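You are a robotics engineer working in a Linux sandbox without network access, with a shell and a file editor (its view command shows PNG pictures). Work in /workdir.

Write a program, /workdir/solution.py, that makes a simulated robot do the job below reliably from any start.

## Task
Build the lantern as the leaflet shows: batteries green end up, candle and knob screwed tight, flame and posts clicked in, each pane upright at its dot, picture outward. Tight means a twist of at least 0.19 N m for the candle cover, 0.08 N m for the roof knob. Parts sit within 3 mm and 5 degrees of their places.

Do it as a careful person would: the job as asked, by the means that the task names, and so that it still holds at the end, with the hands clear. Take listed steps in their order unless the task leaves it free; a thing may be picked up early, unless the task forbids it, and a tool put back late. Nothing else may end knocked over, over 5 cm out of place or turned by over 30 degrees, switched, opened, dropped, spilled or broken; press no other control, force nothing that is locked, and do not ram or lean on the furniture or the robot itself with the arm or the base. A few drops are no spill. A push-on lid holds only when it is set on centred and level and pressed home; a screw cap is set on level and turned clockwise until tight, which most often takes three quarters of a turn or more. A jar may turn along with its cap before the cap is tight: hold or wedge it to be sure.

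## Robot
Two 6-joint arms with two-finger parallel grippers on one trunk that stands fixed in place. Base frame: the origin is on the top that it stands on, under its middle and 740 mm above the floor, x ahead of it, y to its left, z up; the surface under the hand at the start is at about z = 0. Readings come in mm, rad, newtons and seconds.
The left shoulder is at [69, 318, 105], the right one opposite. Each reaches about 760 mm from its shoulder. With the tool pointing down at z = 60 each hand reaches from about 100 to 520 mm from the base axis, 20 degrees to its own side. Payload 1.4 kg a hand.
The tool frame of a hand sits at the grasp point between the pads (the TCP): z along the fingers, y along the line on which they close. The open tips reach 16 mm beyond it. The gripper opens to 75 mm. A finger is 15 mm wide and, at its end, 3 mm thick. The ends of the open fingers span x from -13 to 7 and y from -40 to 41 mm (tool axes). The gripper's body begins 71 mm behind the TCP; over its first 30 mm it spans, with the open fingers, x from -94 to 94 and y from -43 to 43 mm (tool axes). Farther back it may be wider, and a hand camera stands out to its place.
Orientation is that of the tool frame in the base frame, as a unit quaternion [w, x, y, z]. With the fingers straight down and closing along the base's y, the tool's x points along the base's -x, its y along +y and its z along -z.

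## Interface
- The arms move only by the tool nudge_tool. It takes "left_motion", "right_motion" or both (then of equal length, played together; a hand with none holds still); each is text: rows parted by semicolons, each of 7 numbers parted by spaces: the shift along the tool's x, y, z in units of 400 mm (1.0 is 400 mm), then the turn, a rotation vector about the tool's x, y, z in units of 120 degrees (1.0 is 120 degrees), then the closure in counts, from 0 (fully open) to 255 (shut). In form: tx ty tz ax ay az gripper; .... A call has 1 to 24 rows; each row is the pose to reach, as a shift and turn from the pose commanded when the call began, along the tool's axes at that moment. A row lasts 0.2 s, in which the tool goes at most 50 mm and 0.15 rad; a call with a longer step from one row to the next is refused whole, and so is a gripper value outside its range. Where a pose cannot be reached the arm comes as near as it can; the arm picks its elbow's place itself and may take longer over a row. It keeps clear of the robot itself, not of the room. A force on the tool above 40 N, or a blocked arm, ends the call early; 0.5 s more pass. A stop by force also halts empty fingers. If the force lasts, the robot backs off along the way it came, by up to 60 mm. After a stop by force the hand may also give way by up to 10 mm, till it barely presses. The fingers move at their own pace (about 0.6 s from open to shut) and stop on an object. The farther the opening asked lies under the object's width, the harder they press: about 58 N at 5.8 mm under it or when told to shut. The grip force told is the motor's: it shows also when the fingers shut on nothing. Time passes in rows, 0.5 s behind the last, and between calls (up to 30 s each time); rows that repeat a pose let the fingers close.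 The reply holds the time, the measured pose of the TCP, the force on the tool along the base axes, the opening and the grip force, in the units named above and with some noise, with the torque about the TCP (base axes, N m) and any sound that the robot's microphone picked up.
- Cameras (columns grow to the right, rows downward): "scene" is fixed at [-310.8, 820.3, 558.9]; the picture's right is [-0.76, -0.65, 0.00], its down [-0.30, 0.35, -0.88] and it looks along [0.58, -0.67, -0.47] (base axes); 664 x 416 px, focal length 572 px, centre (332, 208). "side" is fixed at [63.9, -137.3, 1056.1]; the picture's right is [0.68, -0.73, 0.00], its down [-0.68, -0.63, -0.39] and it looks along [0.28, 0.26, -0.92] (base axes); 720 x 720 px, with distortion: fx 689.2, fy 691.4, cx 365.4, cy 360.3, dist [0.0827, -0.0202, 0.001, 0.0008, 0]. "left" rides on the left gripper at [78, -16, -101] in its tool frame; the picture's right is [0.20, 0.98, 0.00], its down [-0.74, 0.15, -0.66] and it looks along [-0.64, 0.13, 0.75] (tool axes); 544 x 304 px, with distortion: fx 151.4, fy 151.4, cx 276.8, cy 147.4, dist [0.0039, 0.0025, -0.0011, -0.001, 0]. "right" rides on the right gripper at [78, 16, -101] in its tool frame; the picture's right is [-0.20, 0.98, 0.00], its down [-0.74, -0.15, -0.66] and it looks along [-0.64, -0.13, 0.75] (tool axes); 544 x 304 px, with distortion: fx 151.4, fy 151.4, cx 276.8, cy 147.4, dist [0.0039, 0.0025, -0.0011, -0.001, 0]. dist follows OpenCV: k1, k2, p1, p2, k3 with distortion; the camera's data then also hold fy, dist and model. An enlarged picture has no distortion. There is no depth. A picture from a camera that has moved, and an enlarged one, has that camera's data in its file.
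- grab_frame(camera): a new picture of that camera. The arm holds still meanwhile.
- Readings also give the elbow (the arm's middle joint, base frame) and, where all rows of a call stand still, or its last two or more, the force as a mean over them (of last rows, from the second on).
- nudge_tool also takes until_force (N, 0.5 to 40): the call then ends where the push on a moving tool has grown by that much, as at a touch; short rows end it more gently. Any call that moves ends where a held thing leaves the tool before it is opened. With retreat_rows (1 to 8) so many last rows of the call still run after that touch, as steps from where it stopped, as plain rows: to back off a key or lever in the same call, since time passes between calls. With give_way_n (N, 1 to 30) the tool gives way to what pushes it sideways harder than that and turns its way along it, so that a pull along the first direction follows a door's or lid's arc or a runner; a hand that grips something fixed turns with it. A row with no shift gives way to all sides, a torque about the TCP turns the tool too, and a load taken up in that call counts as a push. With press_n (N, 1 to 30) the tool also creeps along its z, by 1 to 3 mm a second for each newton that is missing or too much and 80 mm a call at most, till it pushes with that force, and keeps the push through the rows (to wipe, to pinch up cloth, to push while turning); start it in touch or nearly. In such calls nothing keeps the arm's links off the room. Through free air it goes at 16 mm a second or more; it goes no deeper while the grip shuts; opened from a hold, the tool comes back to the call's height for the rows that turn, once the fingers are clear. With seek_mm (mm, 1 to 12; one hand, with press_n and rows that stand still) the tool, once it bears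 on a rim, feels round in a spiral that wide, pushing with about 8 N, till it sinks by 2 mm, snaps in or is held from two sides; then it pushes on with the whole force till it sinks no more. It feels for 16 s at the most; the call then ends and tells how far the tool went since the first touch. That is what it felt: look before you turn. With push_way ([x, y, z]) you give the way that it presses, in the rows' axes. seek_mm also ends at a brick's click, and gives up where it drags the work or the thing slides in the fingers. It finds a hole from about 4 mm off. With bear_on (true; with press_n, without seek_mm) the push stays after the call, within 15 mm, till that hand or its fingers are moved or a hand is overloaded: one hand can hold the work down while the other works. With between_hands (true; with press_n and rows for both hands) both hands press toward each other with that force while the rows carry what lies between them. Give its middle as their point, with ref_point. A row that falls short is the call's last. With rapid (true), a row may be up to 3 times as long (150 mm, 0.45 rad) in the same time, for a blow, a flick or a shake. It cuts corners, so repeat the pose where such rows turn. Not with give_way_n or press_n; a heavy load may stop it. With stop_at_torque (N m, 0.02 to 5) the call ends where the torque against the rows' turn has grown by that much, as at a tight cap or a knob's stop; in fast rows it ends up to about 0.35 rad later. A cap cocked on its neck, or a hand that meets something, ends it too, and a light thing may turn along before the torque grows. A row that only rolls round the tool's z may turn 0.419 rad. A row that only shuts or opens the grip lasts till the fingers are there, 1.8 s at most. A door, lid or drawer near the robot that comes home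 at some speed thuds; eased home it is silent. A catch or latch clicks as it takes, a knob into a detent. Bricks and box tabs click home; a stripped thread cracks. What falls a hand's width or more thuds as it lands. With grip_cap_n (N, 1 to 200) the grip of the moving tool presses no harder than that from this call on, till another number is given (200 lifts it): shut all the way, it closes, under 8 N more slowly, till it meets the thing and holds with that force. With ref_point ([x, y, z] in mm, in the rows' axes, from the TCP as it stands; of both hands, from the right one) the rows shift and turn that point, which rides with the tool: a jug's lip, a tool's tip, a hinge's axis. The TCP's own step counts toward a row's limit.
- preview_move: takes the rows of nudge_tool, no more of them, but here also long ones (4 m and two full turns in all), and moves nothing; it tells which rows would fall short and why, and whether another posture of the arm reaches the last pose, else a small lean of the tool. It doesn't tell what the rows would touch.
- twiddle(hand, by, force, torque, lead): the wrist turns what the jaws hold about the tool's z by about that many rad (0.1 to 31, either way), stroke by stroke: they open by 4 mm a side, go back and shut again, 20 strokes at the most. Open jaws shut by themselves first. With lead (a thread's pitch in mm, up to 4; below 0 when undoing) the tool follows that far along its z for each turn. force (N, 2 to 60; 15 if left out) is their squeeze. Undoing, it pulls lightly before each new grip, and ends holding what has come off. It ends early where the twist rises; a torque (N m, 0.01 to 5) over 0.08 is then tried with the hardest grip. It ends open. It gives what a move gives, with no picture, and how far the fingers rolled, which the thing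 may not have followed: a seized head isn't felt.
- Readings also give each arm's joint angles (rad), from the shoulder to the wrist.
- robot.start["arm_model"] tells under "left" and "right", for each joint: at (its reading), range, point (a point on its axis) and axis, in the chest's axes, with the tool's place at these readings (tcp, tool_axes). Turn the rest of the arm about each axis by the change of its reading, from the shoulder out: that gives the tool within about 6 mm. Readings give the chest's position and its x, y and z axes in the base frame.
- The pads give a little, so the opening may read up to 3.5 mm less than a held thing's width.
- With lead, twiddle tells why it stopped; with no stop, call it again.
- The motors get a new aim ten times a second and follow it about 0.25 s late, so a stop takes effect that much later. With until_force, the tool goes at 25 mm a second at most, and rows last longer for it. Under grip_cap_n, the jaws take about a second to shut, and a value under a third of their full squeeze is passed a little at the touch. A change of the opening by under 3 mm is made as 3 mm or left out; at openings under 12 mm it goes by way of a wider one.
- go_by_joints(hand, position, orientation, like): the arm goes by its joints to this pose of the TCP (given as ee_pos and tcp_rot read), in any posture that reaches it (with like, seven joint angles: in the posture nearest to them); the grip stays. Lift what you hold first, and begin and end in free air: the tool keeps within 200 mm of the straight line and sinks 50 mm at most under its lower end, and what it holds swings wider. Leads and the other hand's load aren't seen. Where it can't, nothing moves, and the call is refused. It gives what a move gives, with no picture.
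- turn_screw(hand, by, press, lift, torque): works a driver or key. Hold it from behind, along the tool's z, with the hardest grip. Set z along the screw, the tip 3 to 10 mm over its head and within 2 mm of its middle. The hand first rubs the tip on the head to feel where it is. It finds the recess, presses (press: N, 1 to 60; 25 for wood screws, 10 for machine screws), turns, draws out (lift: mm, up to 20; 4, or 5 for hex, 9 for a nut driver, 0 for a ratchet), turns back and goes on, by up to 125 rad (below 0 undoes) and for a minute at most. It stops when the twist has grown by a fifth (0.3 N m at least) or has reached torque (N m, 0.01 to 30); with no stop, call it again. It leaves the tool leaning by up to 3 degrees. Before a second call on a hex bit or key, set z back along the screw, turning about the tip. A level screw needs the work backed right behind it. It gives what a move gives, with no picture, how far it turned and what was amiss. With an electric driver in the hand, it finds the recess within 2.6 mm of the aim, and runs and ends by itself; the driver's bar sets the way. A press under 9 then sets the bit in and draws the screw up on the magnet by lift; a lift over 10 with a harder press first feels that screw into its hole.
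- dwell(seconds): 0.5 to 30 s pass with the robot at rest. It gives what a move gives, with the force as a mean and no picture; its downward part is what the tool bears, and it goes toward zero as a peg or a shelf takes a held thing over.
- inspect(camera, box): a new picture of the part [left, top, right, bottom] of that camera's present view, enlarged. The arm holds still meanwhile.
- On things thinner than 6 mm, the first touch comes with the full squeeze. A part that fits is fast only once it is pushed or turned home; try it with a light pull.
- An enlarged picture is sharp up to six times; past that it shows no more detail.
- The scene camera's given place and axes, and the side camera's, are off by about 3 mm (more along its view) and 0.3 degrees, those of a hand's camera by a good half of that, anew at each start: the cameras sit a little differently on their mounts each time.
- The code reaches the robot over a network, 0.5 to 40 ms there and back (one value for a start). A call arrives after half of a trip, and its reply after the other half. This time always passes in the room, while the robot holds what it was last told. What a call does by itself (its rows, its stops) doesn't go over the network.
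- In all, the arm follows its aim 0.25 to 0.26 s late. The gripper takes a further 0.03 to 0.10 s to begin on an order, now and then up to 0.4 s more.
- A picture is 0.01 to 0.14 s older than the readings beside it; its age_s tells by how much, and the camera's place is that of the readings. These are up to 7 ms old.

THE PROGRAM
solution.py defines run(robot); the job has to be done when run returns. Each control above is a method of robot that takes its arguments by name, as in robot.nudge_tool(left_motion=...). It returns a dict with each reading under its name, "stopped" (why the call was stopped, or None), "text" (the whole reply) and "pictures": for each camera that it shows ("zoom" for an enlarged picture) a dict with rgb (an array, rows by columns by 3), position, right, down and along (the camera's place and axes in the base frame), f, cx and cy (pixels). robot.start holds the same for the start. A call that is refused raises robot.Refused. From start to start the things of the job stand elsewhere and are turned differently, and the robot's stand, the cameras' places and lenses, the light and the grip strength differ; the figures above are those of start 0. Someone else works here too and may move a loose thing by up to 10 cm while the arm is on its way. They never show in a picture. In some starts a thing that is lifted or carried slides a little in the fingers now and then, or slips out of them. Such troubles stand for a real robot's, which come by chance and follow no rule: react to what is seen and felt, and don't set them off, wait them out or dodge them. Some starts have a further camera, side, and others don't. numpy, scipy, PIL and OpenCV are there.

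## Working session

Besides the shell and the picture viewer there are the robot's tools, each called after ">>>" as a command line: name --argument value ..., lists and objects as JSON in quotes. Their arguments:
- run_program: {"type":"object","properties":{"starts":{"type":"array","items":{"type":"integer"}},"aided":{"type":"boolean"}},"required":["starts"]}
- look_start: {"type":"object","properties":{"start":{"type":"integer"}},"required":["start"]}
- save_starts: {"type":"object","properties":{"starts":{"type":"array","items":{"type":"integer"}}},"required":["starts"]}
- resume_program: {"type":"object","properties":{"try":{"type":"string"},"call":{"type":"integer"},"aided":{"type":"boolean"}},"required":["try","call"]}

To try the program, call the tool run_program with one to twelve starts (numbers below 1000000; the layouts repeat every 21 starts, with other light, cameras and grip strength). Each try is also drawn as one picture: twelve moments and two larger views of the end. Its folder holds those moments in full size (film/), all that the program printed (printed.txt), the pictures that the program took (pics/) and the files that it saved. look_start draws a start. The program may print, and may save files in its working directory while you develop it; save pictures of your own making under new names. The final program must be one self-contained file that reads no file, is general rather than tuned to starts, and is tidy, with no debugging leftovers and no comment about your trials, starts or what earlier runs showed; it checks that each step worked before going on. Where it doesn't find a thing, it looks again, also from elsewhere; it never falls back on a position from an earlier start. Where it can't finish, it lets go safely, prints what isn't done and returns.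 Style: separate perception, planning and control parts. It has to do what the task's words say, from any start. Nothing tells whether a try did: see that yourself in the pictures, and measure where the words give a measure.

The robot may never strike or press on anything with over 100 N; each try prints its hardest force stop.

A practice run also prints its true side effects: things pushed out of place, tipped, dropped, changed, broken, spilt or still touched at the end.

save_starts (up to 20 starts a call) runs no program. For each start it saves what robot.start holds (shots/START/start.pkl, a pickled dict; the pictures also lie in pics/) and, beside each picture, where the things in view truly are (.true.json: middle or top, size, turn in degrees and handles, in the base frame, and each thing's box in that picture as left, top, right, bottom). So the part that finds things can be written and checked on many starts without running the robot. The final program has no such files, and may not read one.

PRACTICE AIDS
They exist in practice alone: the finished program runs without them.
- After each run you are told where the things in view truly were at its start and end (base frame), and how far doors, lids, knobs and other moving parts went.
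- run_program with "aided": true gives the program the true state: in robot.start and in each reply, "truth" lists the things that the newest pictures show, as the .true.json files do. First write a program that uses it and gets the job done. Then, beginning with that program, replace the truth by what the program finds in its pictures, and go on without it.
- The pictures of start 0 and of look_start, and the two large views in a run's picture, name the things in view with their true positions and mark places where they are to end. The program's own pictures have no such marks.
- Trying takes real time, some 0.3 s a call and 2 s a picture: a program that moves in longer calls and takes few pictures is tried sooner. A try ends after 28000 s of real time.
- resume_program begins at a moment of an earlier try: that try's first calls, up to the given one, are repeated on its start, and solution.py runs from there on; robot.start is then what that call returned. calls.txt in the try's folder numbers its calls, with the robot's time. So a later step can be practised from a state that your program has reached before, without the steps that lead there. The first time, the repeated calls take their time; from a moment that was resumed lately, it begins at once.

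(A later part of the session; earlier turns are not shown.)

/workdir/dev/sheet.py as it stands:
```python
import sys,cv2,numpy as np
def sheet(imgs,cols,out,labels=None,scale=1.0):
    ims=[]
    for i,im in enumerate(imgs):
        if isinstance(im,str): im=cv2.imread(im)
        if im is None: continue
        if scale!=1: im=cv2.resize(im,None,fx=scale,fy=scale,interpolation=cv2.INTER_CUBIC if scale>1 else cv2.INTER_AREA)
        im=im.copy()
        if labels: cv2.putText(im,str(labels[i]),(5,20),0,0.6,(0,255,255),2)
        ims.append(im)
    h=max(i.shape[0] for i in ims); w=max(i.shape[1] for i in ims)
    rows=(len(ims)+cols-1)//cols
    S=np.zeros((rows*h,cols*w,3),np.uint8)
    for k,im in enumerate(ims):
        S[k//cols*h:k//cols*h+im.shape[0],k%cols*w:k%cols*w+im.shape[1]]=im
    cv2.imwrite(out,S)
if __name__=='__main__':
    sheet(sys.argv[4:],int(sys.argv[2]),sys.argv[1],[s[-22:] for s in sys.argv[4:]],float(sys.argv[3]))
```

View /workdir/view/side0.png

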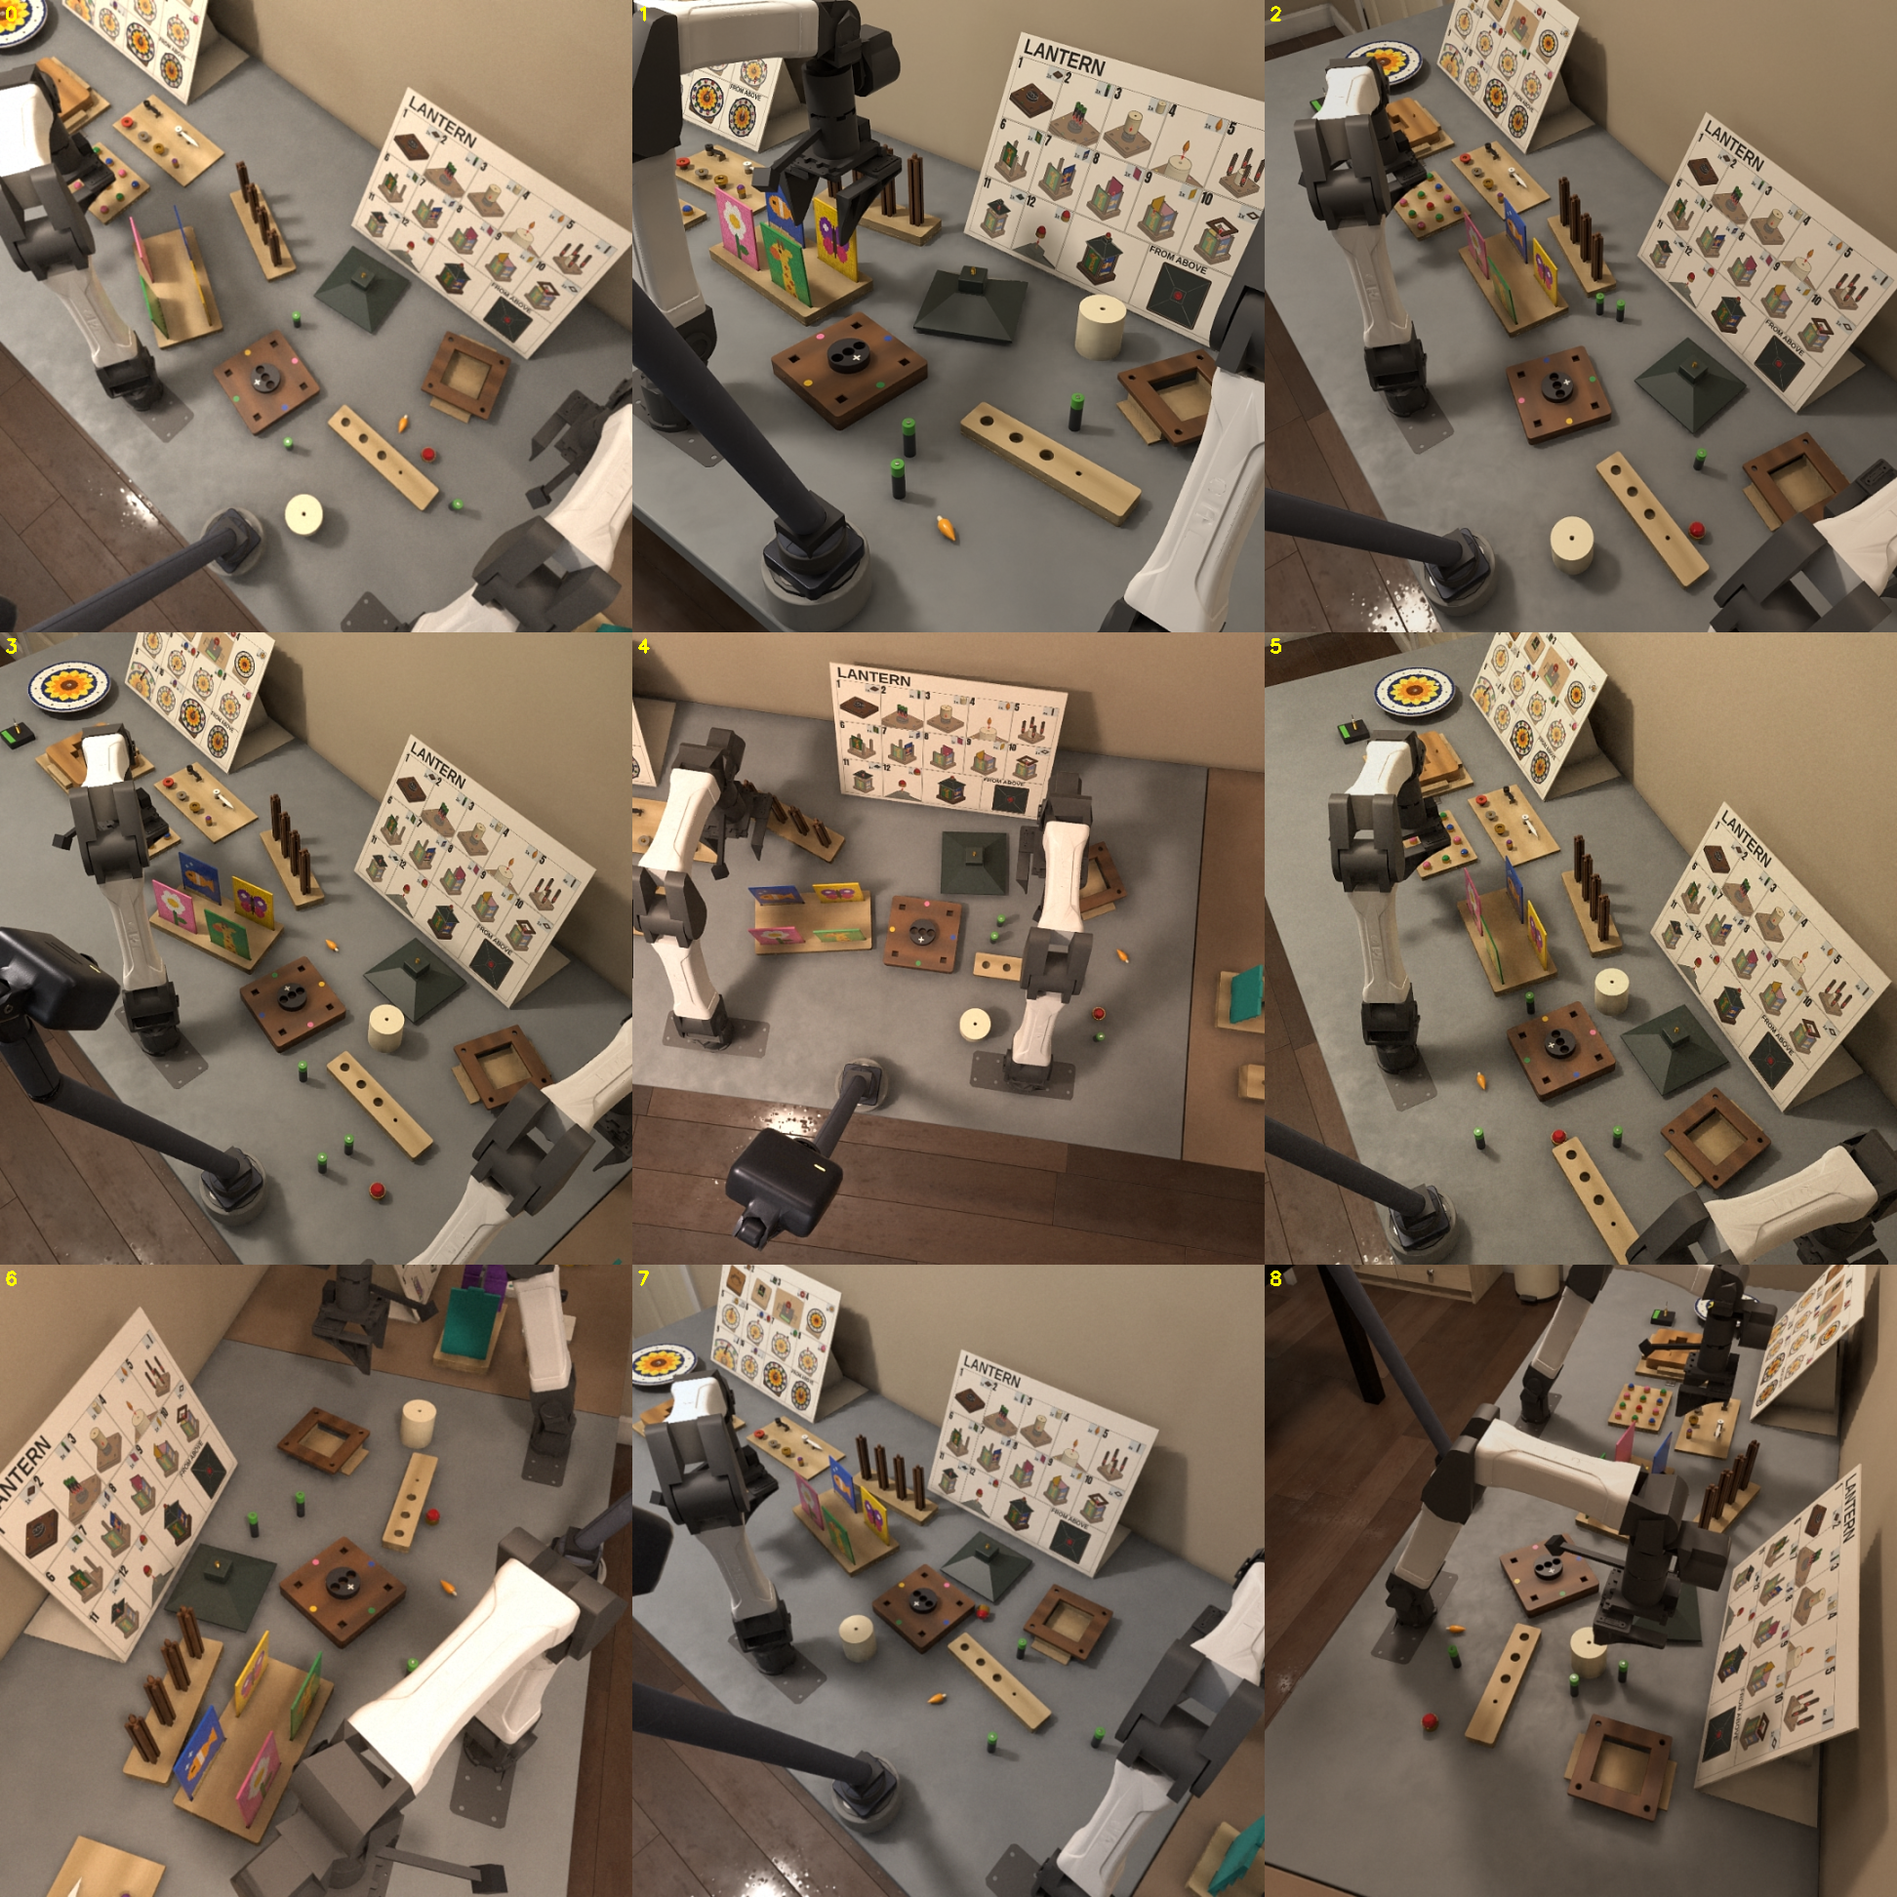

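View /workdir/view/scene0.png

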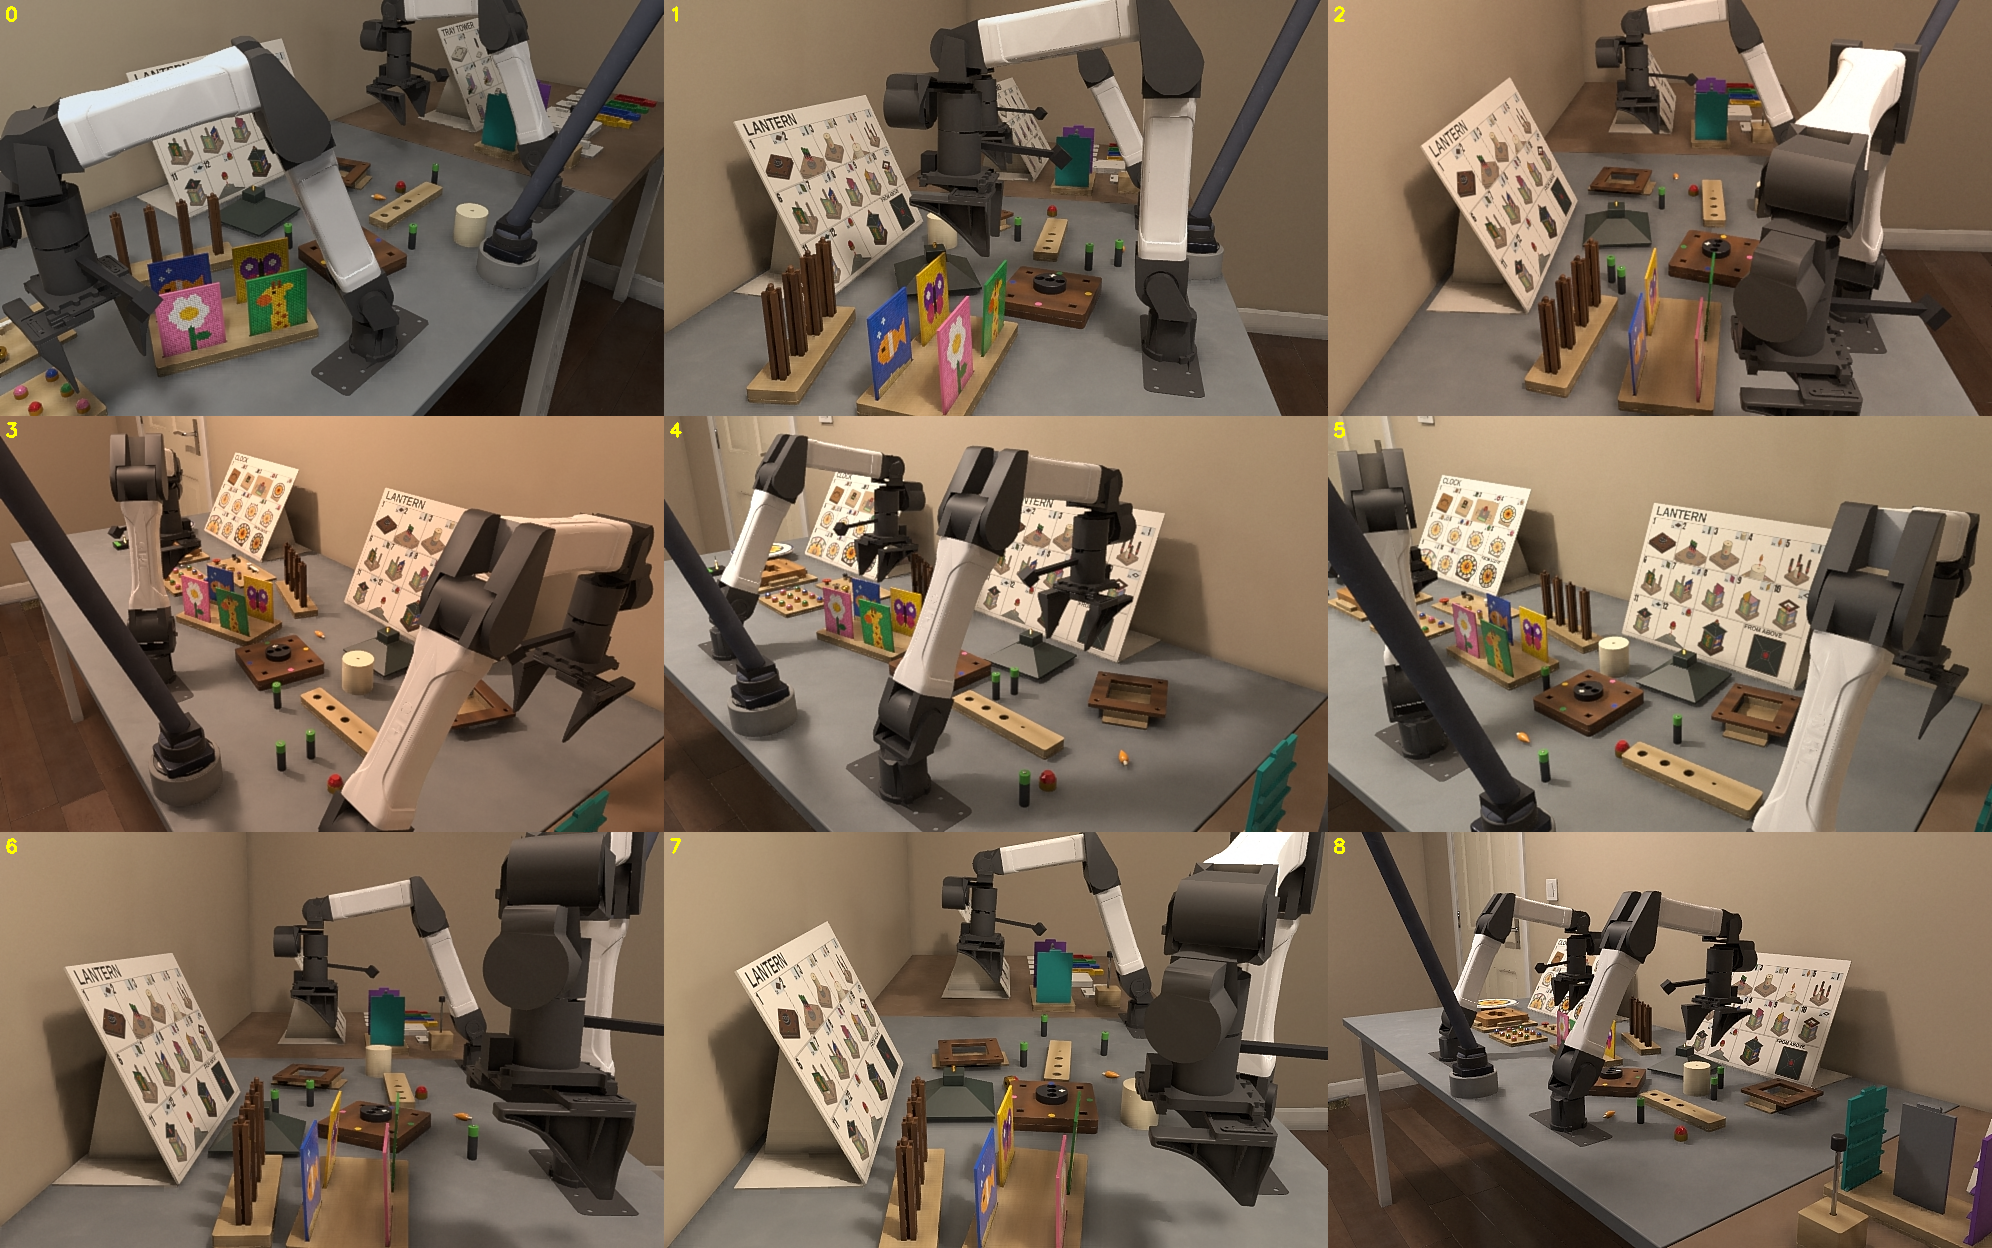

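```bash
cd /workdir; cat > dev/truth.py <<'E'
import json,glob
def truth(i):
    T=[]
    for f in sorted(glob.glob(f'/workdir/shots/{i}/pics/*.true.json')):
        for t in json.load(open(f))['things']:
            if not any(t['name']==u['name'] and t.get('centre')==u.get('centre') for u in T): T.append(t)
    return T
E
python3 - <<'E'
import sys; sys.path.insert(0,'dev')
from truth import *
names=set()
for i in range(39):
    for t in truth(i): names.add((t['name'],tuple(t['size']),tuple(sorted(t.keys()))))
for n in sorted(names): print(n)
for nm in ['lantern base','lantern roof','top frame','candle cover','flame tip','roof knob','giraffe pane','fish pane','flower pane','butterfly pane']:
    print(nm,' '.join(f"{i}:({t['centre'][0]:.0f},{t['centre'][1]:.0f},{t['yaw']:.0f})" for i in range(21) for t in truth(i) if t['name']==nm))
for nm in ['battery','lantern post']:
    print(nm,' | '.join(' '.join(f"({t['centre'][0]:.0f},{t['centre'][1]:.0f})"  for t in truth(i) if t['name']==nm) for i in range(21)))
for i in (0,21,1,22): print(i,[(t['name'][:8],t['centre'][:2],t['yaw']) for t in truth(i)][:8])
E
cat > solution.py <<'E'
import numpy as np, cv2
def save(n,r,c='zoom'):
    cv2.imwrite(n+'.png',r['pictures'][c]['rgb'][:,:,::-1])
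def run(robot):
    print([m for m in dir(robot) if not m.startswith('_')])
    print(robot.start.keys())
    for n,box in dict(a=[440,30,720,340],b1=[420,80,560,220],b2=[540,100,680,240],b3=[400,160,540,300],b4=[520,190,660,330],b5=[600,130,720,250],base=[150,345,340,490],roof=[310,280,460,400],cover=[480,310,580,420],flame=[320,570,390,630],post=[220,150,360,290],pane=[80,190,280,370]).items():
        r=robot.inspect(camera='side',box=box)
        print(n,{k:(v.shape if k=='rgb' else v) for k,v in r['pictures']['zoom'].items()},r['time_s'])
        save('z_'+n,r)
    print(r.keys(), r['text'])
E
```

```text
('battery', (14.0, 14.0, 50.0), ('box', 'centre', 'foot_top_z', 'name', 'size', 'tilt', 'yaw'))
('battery', (14.0, 14.0, 50.0), ('centre', 'foot_top_z', 'name', 'size', 'tilt', 'yaw'))
('butterfly pane', (86.0, 3.0, 109.0), ('box', 'centre', 'foot_top_z', 'name', 'size', 'tilt', 'yaw'))
('butterfly pane', (86.0, 3.0, 109.0), ('centre', 'foot_top_z', 'name', 'size', 'tilt', 'yaw'))
('candle cover', (58.0, 58.0, 62.0), ('box', 'centre', 'foot_top_z', 'name', 'size', 'tilt', 'yaw'))
('candle cover', (58.0, 58.0, 62.0), ('centre', 'foot_top_z', 'name', 'size', 'tilt', 'yaw'))
('fish pane', (86.0, 3.0, 109.0), ('box', 'centre', 'foot_top_z', 'name', 'size', 'tilt', 'yaw'))
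('fish pane', (86.0, 3.0, 109.0), ('centre', 'foot_top_z', 'name', 'size', 'tilt', 'yaw'))
('flame tip', (13.0, 13.0, 34.0), ('box', 'centre', 'foot_top_z', 'name', 'size', 'tilt', 'yaw'))
('flame tip', (13.0, 13.0, 34.0), ('centre', 'foot_top_z', 'name', 'size', 'tilt', 'yaw'))
('flower pane', (86.0, 3.0, 109.0), ('box', 'centre', 'foot_top_z', 'name', 'size', 'tilt', 'yaw'))
('flower pane', (86.0, 3.0, 109.0), ('centre', 'foot_top_z', 'name', 'size', 'tilt', 'yaw'))
('giraffe pane', (86.0, 3.0, 109.0), ('box', 'centre', 'foot_top_z', 'name', 'size', 'tilt', 'yaw'))
('giraffe pane', (86.0, 3.0, 109.0), ('centre', 'foot_top_z', 'name', 'size', 'tilt', 'yaw'))
('lantern base', (140.0, 140.0, 38.0), ('box', 'centre', 'foot_top_z', 'name', 'size', 'tilt', 'yaw'))
('lantern base', (140.0, 140.0, 38.0), ('centre', 'foot_top_z', 'name', 'size', 'tilt', 'yaw'))
('lantern post', (16.0, 16.0, 128.0), ('box', 'centre', 'foot_top_z', 'name', 'size', 'tilt', 'yaw'))
('lantern post', (16.0, 16.0, 128.0), ('centre', 'foot_top_z', 'name', 'size', 'tilt', 'yaw'))
('lantern roof', (132.0, 132.0, 70.0), ('box', 'centre', 'foot_top_z', 'name', 'size', 'tilt', 'yaw'))
('lantern roof', (132.0, 132.0, 70.0), ('centre', 'foot_top_z', 'name', 'size', 'tilt', 'yaw'))
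('top frame', (122.0, 122.0, 8.0), ('box', 'centre', 'foot_top_z', 'name', 'size', 'tilt', 'yaw'))
('top frame', (122.0, 122.0, 8.0), ('centre', 'foot_top_z', 'name', 'size', 'tilt', 'yaw'))
lantern base 0:(221,150,-102) 1:(233,188,-8) 2:(264,161,75) 3:(276,205,172) 4:(307,-70,-90) 5:(306,183,-90) 6:(316,129,-119) 7:(308,174,-94) 8:(254,-158,43) 9:(195,-146,7) 10:(186,-12,-103) 11:(327,105,88) 12:(230,118,176) 13:(236,214,-90) 14:(225,174,-84) 15:(292,-66,-82) 16:(322,164,-93) 17:(307,-181,178) 18:(187,144,7) 19:(198,24,-100) 20:(294,166,-93)
lantern roof 0:(475,148,-83) 1:(432,150,-154) 2:(458,53,-83) 3:(479,105,-90) 4:(470,-151,6) 5:(480,102,-87) 6:(496,177,0) 7:(467,152,93) 8:(465,-170,15) 9:(449,-252,-102) 10:(407,-5,54) 11:(479,55,-90) 12:(479,55,-90) 13:(411,125,-82) 14:(417,162,80) 15:(471,-85,-5) 16:(479,105,-90) 17:(473,-270,-80) 18:(479,55,-90) 19:(467,-63,-84) 20:(464,154,13)
top frame 0:(469,-102,-74) 1:(442,-164,-119) 2:(474,-175,-97) 3:(462,-121,-109) 4:(463,-382,-62) 5:(451,-71,-77) 6:(443,-167,-105) 7:(454,-51,-82) 8:(472,-466,-90) 9:(480,-454,-81) 10:(377,-309,-79) 11:(430,-183,-88) 12:(447,-187,-60) 13:(371,-89,-83) 14:(399,-128,-76) 15:(495,-358,-96) 16:(472,-82,-96) 17:(474,-472,-110) 18:(453,-170,-93) 19:(450,-241,-88) 20:(475,-153,-120)
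candle cover 0:(103,-57,-174) 1:(473,-23,-11) 2:(143,-62,121) 3:(358,52,-64) 4:(139,-196,-138) 5:(432,238,-58) 6:(293,-247,-27) 7:(172,204,91) 8:(376,-309,-82) 9:(252,-571,47) 10:(342,-156,-54) 11:(351,-50,-98) 12:(125,-103,8) 13:(104,73,-58) 14:(320,20,-75) 15:(464,-242,-94) 16:(340,44,-95) 17:(187,-542,32) 18:(364,-32,170) 19:(349,-120,-90) 20:(492,1,-45)
flame tip 0:(330,-76,18) 1:(124,-56,68) 2:(348,-234,99) 3:(415,260,-89) 4:(319,-470,-134) 5:(166,190,84) 6:(164,69,146) 7:(186,30,-24) 8:(142,-315,-166) 9:(361,-541,-10) 10:(511,-199,-173) 11:(385,223,-53) 12:(367,43,-156) 13:(409,7,21) 14:(146,-86,56) 15:(376,-285,170) 16:(359,-41,90) 17:(253,-580,-130) 18:(315,95,178) 19:(270,-221,101) 20:(375,33,-7)
roof knob 
giraffe pane 0:(173,376,-118) 1:(286,352,-96) 2:(283,362,-95) 3:(257,365,-70) 4:(272,84,-80) 5:(274,392,-94) 6:(303,338,-96) 7:(298,388,-100) 8:(285,37,-100) 9:(275,43,-93) 10:(230,178,-96) 11:(269,354,-71) 12:(193,290,-88) 13:(256,389,-64) 14:(193,347,-84) 15:(188,114,-88) 16:(233,397,-110) 17:(242,15,-66) 18:(294,325,-67) 19:(236,223,-90) 20:(227,328,-65)
fish pane 0:(304,443,-118) 1:(382,463,-96) 2:(378,474,-95) 3:(296,506,-70) 4:(333,217,-80) 5:(366,506,-94) 6:(399,448,-96) 7:(402,491,-100) 8:(389,140,-100) 9:(366,158,-93) 10:(326,288,-96) 11:(311,495,-71) 12:(274,413,-88) 13:(278,534,-64) 14:(264,475,-84) 15:(267,237,-88) 16:(353,482,-110) 17:(270,159,-66) 18:(324,468,-67) 19:(320,343,-90) 20:(252,473,-65)
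flower pane 0:(234,480,-118) 1:(302,470,-96) 2:(298,481,-95) 3:(221,479,-70) 4:(255,203,-80) 5:(287,512,-94) 6:(320,457,-96) 7:(324,505,-100) 8:(310,154,-100) 9:(286,162,-93) 10:(247,297,-96) 11:(235,469,-71) 12:(194,410,-88) 13:(207,498,-64) 14:(185,466,-84) 15:(187,234,-88) 16:(278,509,-110) 17:(197,127,-66) 18:(251,437,-67) 19:(240,343,-90) 20:(180,439,-65)
butterfly pane 0:(248,337,-118) 1:(370,343,-96) 2:(367,355,-95) 3:(337,393,-70) 4:(355,99,-80) 5:(358,386,-94) 6:(381,330,-96) 7:(381,373,-100) 8:(368,22,-100) 9:(359,38,-93) 10:(314,169,-96) 11:(349,381,-71) 12:(278,293,-88) 13:(331,426,-64) 14:(277,356,-84) 15:(272,117,-88) 16:(313,369,-110) 17:(319,50,-66) 18:(371,358,-67) 19:(320,223,-90) 20:(304,364,-65)
battery (282,-222) (339,188) (167,41) | (181,44) (129,14) (331,-78) | (425,266) (446,232) (374,-64) | (125,-58) (201,82) (175,-62) | (352,-221) (316,-212) (149,-434) | (123,88) (297,284) (314,-6) | (488,60) (184,237) (431,-5) | (296,-211) (347,-24) (179,-92) | (436,-323) (172,-376) (371,-369) | (333,-114) (321,-477) (328,-260) | (149,-326) (496,-132) (441,-140) | (222,204) (196,-79) (305,-149) | (337,-151) (467,160) (166,-34) | (47,-68) (82,-73) (305,115) | (452,305) (75,-156) (56,146) | (186,-44) (128,-321) (406,-243) | (179,200) (127,3) (200,92) | (466,-164) (470,-94) (287,-67) | (363,238) (239,30) (287,-265) | (523,-340) (182,167) (363,19) | (182,178) (99,39) (415,-40)
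lantern post (463,445) (443,397) (422,350) (401,302) | (509,490) (516,438) (523,387) (530,335) | (492,478) (481,428) (470,377) (460,326) | (502,535) (486,486) (470,436) (454,387) | (526,297) (507,248) (487,200) (468,152) | (507,517) (498,465) (489,414) (480,363) | (471,457) (474,405) (476,353) (479,302) | (484,512) (487,460) (490,408) (493,356) | (559,171) (540,122) (522,73) (503,25) | (520,148) (514,96) (509,45) (503,-7) | (460,292) (450,241) (439,190) (428,139) | (473,371) (476,320) (479,268) (483,216) | (409,507) (410,455) (410,403) (411,359) | (427,481) (431,429) (436,377) (440,325) | (364,510) (369,459) (373,407) (377,355) | (471,195) (460,144) (449,94) (437,43) | (508,551) (501,499) (493,448) (486,396) | (466,217) (448,168) (430,119) (411,71) | (500,457) (500,405) (501,353) (501,301) | (441,366) (457,316) (473,267) (489,217) | (438,461) (447,410) (456,359) (465,308)
0 [('lantern ', [221.0, 150.0], -102.0), ('battery', [282.0, -222.0], -90.0), ('battery', [339.0, 188.0], -105.0), ('battery', [167.0, 41.0], -52.0), ('giraffe ', [173.0, 376.0], -118.0), ('fish pan', [304.0, 443.0], -118.0), ('flower p', [234.0, 480.0], -118.0), ('butterfl', [248.0, 337.0], -118.0)]
21 [('lantern ', [221.0, 150.0], -102.0), ('battery', [282.0, -222.0], -90.0), ('battery', [339.0, 188.0], -105.0), ('battery', [167.0, 41.0], -52.0), ('giraffe ', [173.0, 376.0], -118.0), ('fish pan', [304.0, 443.0], -118.0), ('flower p', [234.0, 480.0], -118.0), ('butterfl', [248.0, 337.0], -118.0)]
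1 [('lantern ', [233.0, 188.0], -8.0), ('battery', [181.0, 44.0], 73.0), ('battery', [129.0, 14.0], 53.0), ('battery', [331.0, -78.0], -104.0), ('giraffe ', [286.0, 352.0], -96.0), ('fish pan', [382.0, 463.0], -96.0), ('flower p', [302.0, 470.0], -96.0), ('butterfl', [370.0, 343.0], -96.0)]
22 [('lantern ', [233.0, 188.0], -8.0), ('battery', [181.0, 44.0], 73.0), ('battery', [129.0, 14.0], 53.0), ('battery', [331.0, -78.0], -104.0), ('giraffe ', [286.0, 352.0], -96.0), ('fish pan', [382.0, 463.0], -96.0), ('flower p', [302.0, 470.0], -96.0), ('butterfl', [370.0, 343.0], -96.0)]
```

>>> run_program --starts '[1]' --aided true

```text
start 1: the program crashed; ended at 0 s after 1 calls; force stops 0; side effects: none; picture: runs/003_start1/film.png
truly, at the start (base frame, mm): lantern base middle [233.0, 188.0, 19.0], turned -8.0 degrees; battery middle [181.0, 44.0, 25.0], turned 73.0 degrees; battery middle [129.0, 14.0, 25.0], turned 53.0 degrees; battery middle [331.0, -78.0, 25.0], turned -104.0 degrees; giraffe pane middle [286.0, 352.0, 60.0], turned -96.0 degrees; fish pane middle [382.0, 463.0, 60.0], turned -96.0 degrees; flower pane middle [302.0, 470.0, 60.0], turned -96.0 degrees; butterfly pane middle [370.0, 343.0, 60.0], turned -96.0 degrees; top frame middle [442.0, -164.0, 22.0], turned -119.0 degrees; lantern roof middle [432.0, 150.0, 35.0], turned -154.0 degrees; candle cover middle [473.0, -23.0, 31.0], turned -11.0 degrees; flame tip middle [124.0, -56.0, 6.0], turned 68.0 degrees; lantern post middle [509.0, 490.0, 71.0], turned -82.0 degrees; lantern post middle [516.0, 438.0, 71.0], turned -82.0 degrees; lantern post middle [523.0, 387.0, 71.0], turned -82.0 degrees; lantern post middle [530.0, 335.0, 71.0], turned -82.0 degrees
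truly, at the end (base frame, mm): lantern base middle [233.0, 188.0, 19.0], turned -8.0 degrees; battery middle [181.0, 44.0, 25.0], turned 73.0 degrees; battery middle [129.0, 14.0, 25.0], turned 53.0 degrees; battery middle [331.0, -78.0, 25.0], turned -104.0 degrees; giraffe pane middle [286.0, 352.0, 60.0], turned -96.0 degrees; fish pane middle [382.0, 463.0, 60.0], turned -96.0 degrees; flower pane middle [302.0, 470.0, 60.0], turned -96.0 degrees; butterfly pane middle [370.0, 343.0, 60.0], turned -96.0 degrees; top frame middle [442.0, -164.0, 22.0], turned -119.0 degrees; lantern roof middle [432.0, 150.0, 35.0], turned -154.0 degrees; candle cover middle [473.0, -23.0, 31.0], turned -11.0 degrees; flame tip middle [124.0, -56.0, 6.0], turned 68.0 degrees; lantern post middle [509.0, 490.0, 71.0], turned -82.0 degrees; lantern post middle [516.0, 438.0, 71.0], turned -82.0 degrees; lantern post middle [523.0, 387.0, 71.0], turned -82.0 degrees; lantern post middle [530.0, 335.0, 71.0], turned -82.0 degrees
['Refused', 'start']
dict_keys(['stopped', 'text', 'time_s', 'left_ee_pos', 'left_tcp_rot', 'left_force', 'left_ft_torque', 'left_width', 'left_grip_force', 'left_joint angles', 'left_elbow', 'right_ee_pos', 'right_tcp_rot', 'right_force', 'right_ft_torque', 'right_width', 'right_grip_force', 'right_joint angles', 'right_elbow', 'chest position', 'chest axes', 'truth', 'pictures', 'arm_model'])
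Traceback (most recent call last):
  File "solution.py", line 9, in run
    print(n,{k:(v.shape if k=='rgb' else v) for k,v in r['pictures']['zoom'].items()},r['time_s'])
                                                                                      ~^^^^^^^^^^
KeyError: 'time_s'
```

```bash
cd /workdir; sed -i "s/,r\['time_s'\])/)/" solution.py
```

```text
(no output)
```

>>> run_program --starts '[1]' --aided true

```text
start 1: the program ran to its end; ended at 1 s after 12 calls; force stops 0; side effects: none; picture: runs/004_start1/film.png
truly, at the start (base frame, mm): lantern base middle [233.0, 188.0, 19.0], turned -8.0 degrees; battery middle [181.0, 44.0, 25.0], turned 73.0 degrees; battery middle [129.0, 14.0, 25.0], turned 53.0 degrees; battery middle [331.0, -78.0, 25.0], turned -104.0 degrees; giraffe pane middle [286.0, 352.0, 60.0], turned -96.0 degrees; fish pane middle [382.0, 463.0, 60.0], turned -96.0 degrees; flower pane middle [302.0, 470.0, 60.0], turned -96.0 degrees; butterfly pane middle [370.0, 343.0, 60.0], turned -96.0 degrees; top frame middle [442.0, -164.0, 22.0], turned -119.0 degrees; lantern roof middle [432.0, 150.0, 35.0], turned -154.0 degrees; candle cover middle [473.0, -23.0, 31.0], turned -11.0 degrees; flame tip middle [124.0, -56.0, 6.0], turned 68.0 degrees; lantern post middle [509.0, 490.0, 71.0], turned -82.0 degrees; lantern post middle [516.0, 438.0, 71.0], turned -82.0 degrees; lantern post middle [523.0, 387.0, 71.0], turned -82.0 degrees; lantern post middle [530.0, 335.0, 71.0], turned -82.0 degrees
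truly, at the end (base frame, mm): lantern base middle [233.0, 188.0, 19.0], turned -8.0 degrees; battery middle [181.0, 44.0, 25.0], turned 73.0 degrees; battery middle [129.0, 14.0, 25.0], turned 53.0 degrees; battery middle [331.0, -78.0, 25.0], turned -104.0 degrees; giraffe pane middle [286.0, 352.0, 60.0], turned -96.0 degrees; fish pane middle [382.0, 463.0, 60.0], turned -96.0 degrees; flower pane middle [302.0, 470.0, 60.0], turned -96.0 degrees; butterfly pane middle [370.0, 343.0, 60.0], turned -96.0 degrees; top frame middle [442.0, -164.0, 22.0], turned -119.0 degrees; lantern roof middle [432.0, 150.0, 35.0], turned -154.0 degrees; candle cover middle [473.0, -23.0, 31.0], turned -11.0 degrees; flame tip middle [124.0, -56.0, 6.0], turned 68.0 degrees; lantern post middle [509.0, 490.0, 71.0], turned -82.0 degrees; lantern post middle [516.0, 438.0, 71.0], turned -82.0 degrees; lantern post middle [523.0, 387.0, 71.0], turned -82.0 degrees; lantern post middle [530.0, 335.0, 71.0], turned -82.0 degrees
on': array([-294.3, -403.1,  711. ]), 'right': array([ 0.6277, -0.7785,  0.    ]), 'down': array([-0.4846, -0.3907, -0.7826]), 'along': array([ 0.6092,  0.4913, -0.6225]), 'f': 4952.0, 'cx': -177.9, 'cy': 1028.2, 'age_s': 0.032, 'rgb': (720, 720, 3)}
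b4 {'position': array([-294.3, -403.1,  711. ]), 'right': array([ 0.6277, -0.7785,  0.    ]), 'down': array([-0.4846, -0.3907, -0.7826]), 'along': array([ 0.6092,  0.4913, -0.6225]), 'f': 4972.3, 'cx': -795.5, 'cy': 875.7, 'age_s': 0.025, 'rgb': (720, 720, 3)}
b5 {'position': array([-294.3, -403.1,  711. ]), 'right': array([ 0.6277, -0.7785,  0.    ]), 'down': array([-0.4846, -0.3907, -0.7826]), 'along': array([ 0.6092,  0.4913, -0.6225]), 'f': 5815.8, 'cx': -1405.1, 'cy': 1378.8, 'age_s': 0.028, 'rgb': (720, 720, 3)}
base {'position': array([-294.3, -403.1,  711. ]), 'right': array([ 0.6277, -0.7785,  0.    ]), 'down': array([-0.4846, -0.3907, -0.7826]), 'along': array([ 0.6092,  0.4913, -0.6225]), 'f': 3650.8, 'cx': 816.3, 'cy': 143.7, 'age_s': 0.021, 'rgb': (720, 720, 3)}
roof {'position': array([-294.3, -403.1,  711. ]), 'right': array([ 0.6277, -0.7785,  0.    ]), 'down': array([-0.4846, -0.3907, -0.7826]), 'along': array([ 0.6092,  0.4913, -0.6225]), 'f': 4611.0, 'cx': 265.8, 'cy': 456.9, 'age_s': 0.048, 'rgb': (720, 720, 3)}
cover {'position': array([-294.3, -403.1,  711. ]), 'right': array([ 0.6277, -0.7785,  0.    ]), 'down': array([-0.4846, -0.3907, -0.7826]), 'along': array([ 0.6092,  0.4913, -0.6225]), 'f': 6312.3, 'cx': -718.5, 'cy': 329.2, 'age_s': 0.031, 'rgb': (720, 720, 3)}
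flame {'position': array([-294.3, -403.1,  711. ]), 'right': array([ 0.6277, -0.7785,  0.    ]), 'down': array([-0.4846, -0.3907, -0.7826]), 'along': array([ 0.6092,  0.4913, -0.6225]), 'f': 9909.8, 'cx': 467.3, 'cy': -2092.1, 'age_s': 0.024, 'rgb': (720, 720, 3)}
post {'position': array([-294.3, -403.1,  711. ]), 'right': array([ 0.6277, -0.7785,  0.    ]), 'down': array([-0.4846, -0.3907, -0.7826]), 'along': array([ 0.6092,  0.4913, -0.6225]), 'f': 4943.4, 'cx': 747.5, 'cy': 1078.2, 'age_s': 0.04, 'rgb': (720, 720, 3)}
pane {'position': array([-294.3, -403.1,  711. ]), 'right': array([ 0.6277, -0.7785,  0.    ]), 'down': array([-0.4846, -0.3907, -0.7826]), 'along': array([ 0.6092,  0.4913, -0.6225]), 'f': 3483.2, 'cx': 1029.0, 'cy': 649.6, 'age_s': 0.043, 'rgb': (720, 720, 3)}
dict_keys(['stopped', 'text', '3.63 times; it has an f, cx and cy of its own', 'truth', 'pictures']) 3.63 times; it has an f, cx and cy of its own
```

```bash
cd /workdir; ls runs/004_start1 runs/004_start1/*/ | head -80; R=runs/004_start1; python3 dev/sheet.py view/a.png 2 1 $R/z_b1.png $R/z_b2.png $R/z_b3.png $R/z_b4.png;  python3 dev/sheet.py view/b.png 3 0.9 $R/z_base.png $R/z_roof.png $R/z_cover.png $R/z_flame.png $R/z_post.png $R/z_pane.png
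```

```text
runs/004_start1:
calls.txt
film
film.png
pics
printed.txt
solution.py
z_a.png
z_b1.png
z_b2.png
z_b3.png
z_b4.png
z_b5.png
z_base.png
z_cover.png
z_flame.png
z_pane.png
z_post.png
z_roof.png

runs/004_start1/film/:
00_0s.png
01_0s.png
02_0s.png
03_0s.png
04_0s.png
05_0s.png
06_1s.png
07_1s.png
08_1s.png
09_1s.png
10_1s.png
11_1s.png

runs/004_start1/pics/:
000_left.json
000_left.png
000_right.json
000_right.png
000_scene.json
000_scene.png
000_side.json
000_side.png
001_zoom.json
001_zoom.png
002_zoom.json
002_zoom.png
003_zoom.json
003_zoom.png
004_zoom.json
004_zoom.png
005_zoom.json
005_zoom.png
006_zoom.json
006_zoom.png
007_zoom.json
007_zoom.png
008_zoom.json
008_zoom.png
009_zoom.json
009_zoom.png
010_zoom.json
010_zoom.png
011_zoom.json
011_zoom.png
012_zoom.json
012_zoom.png
```

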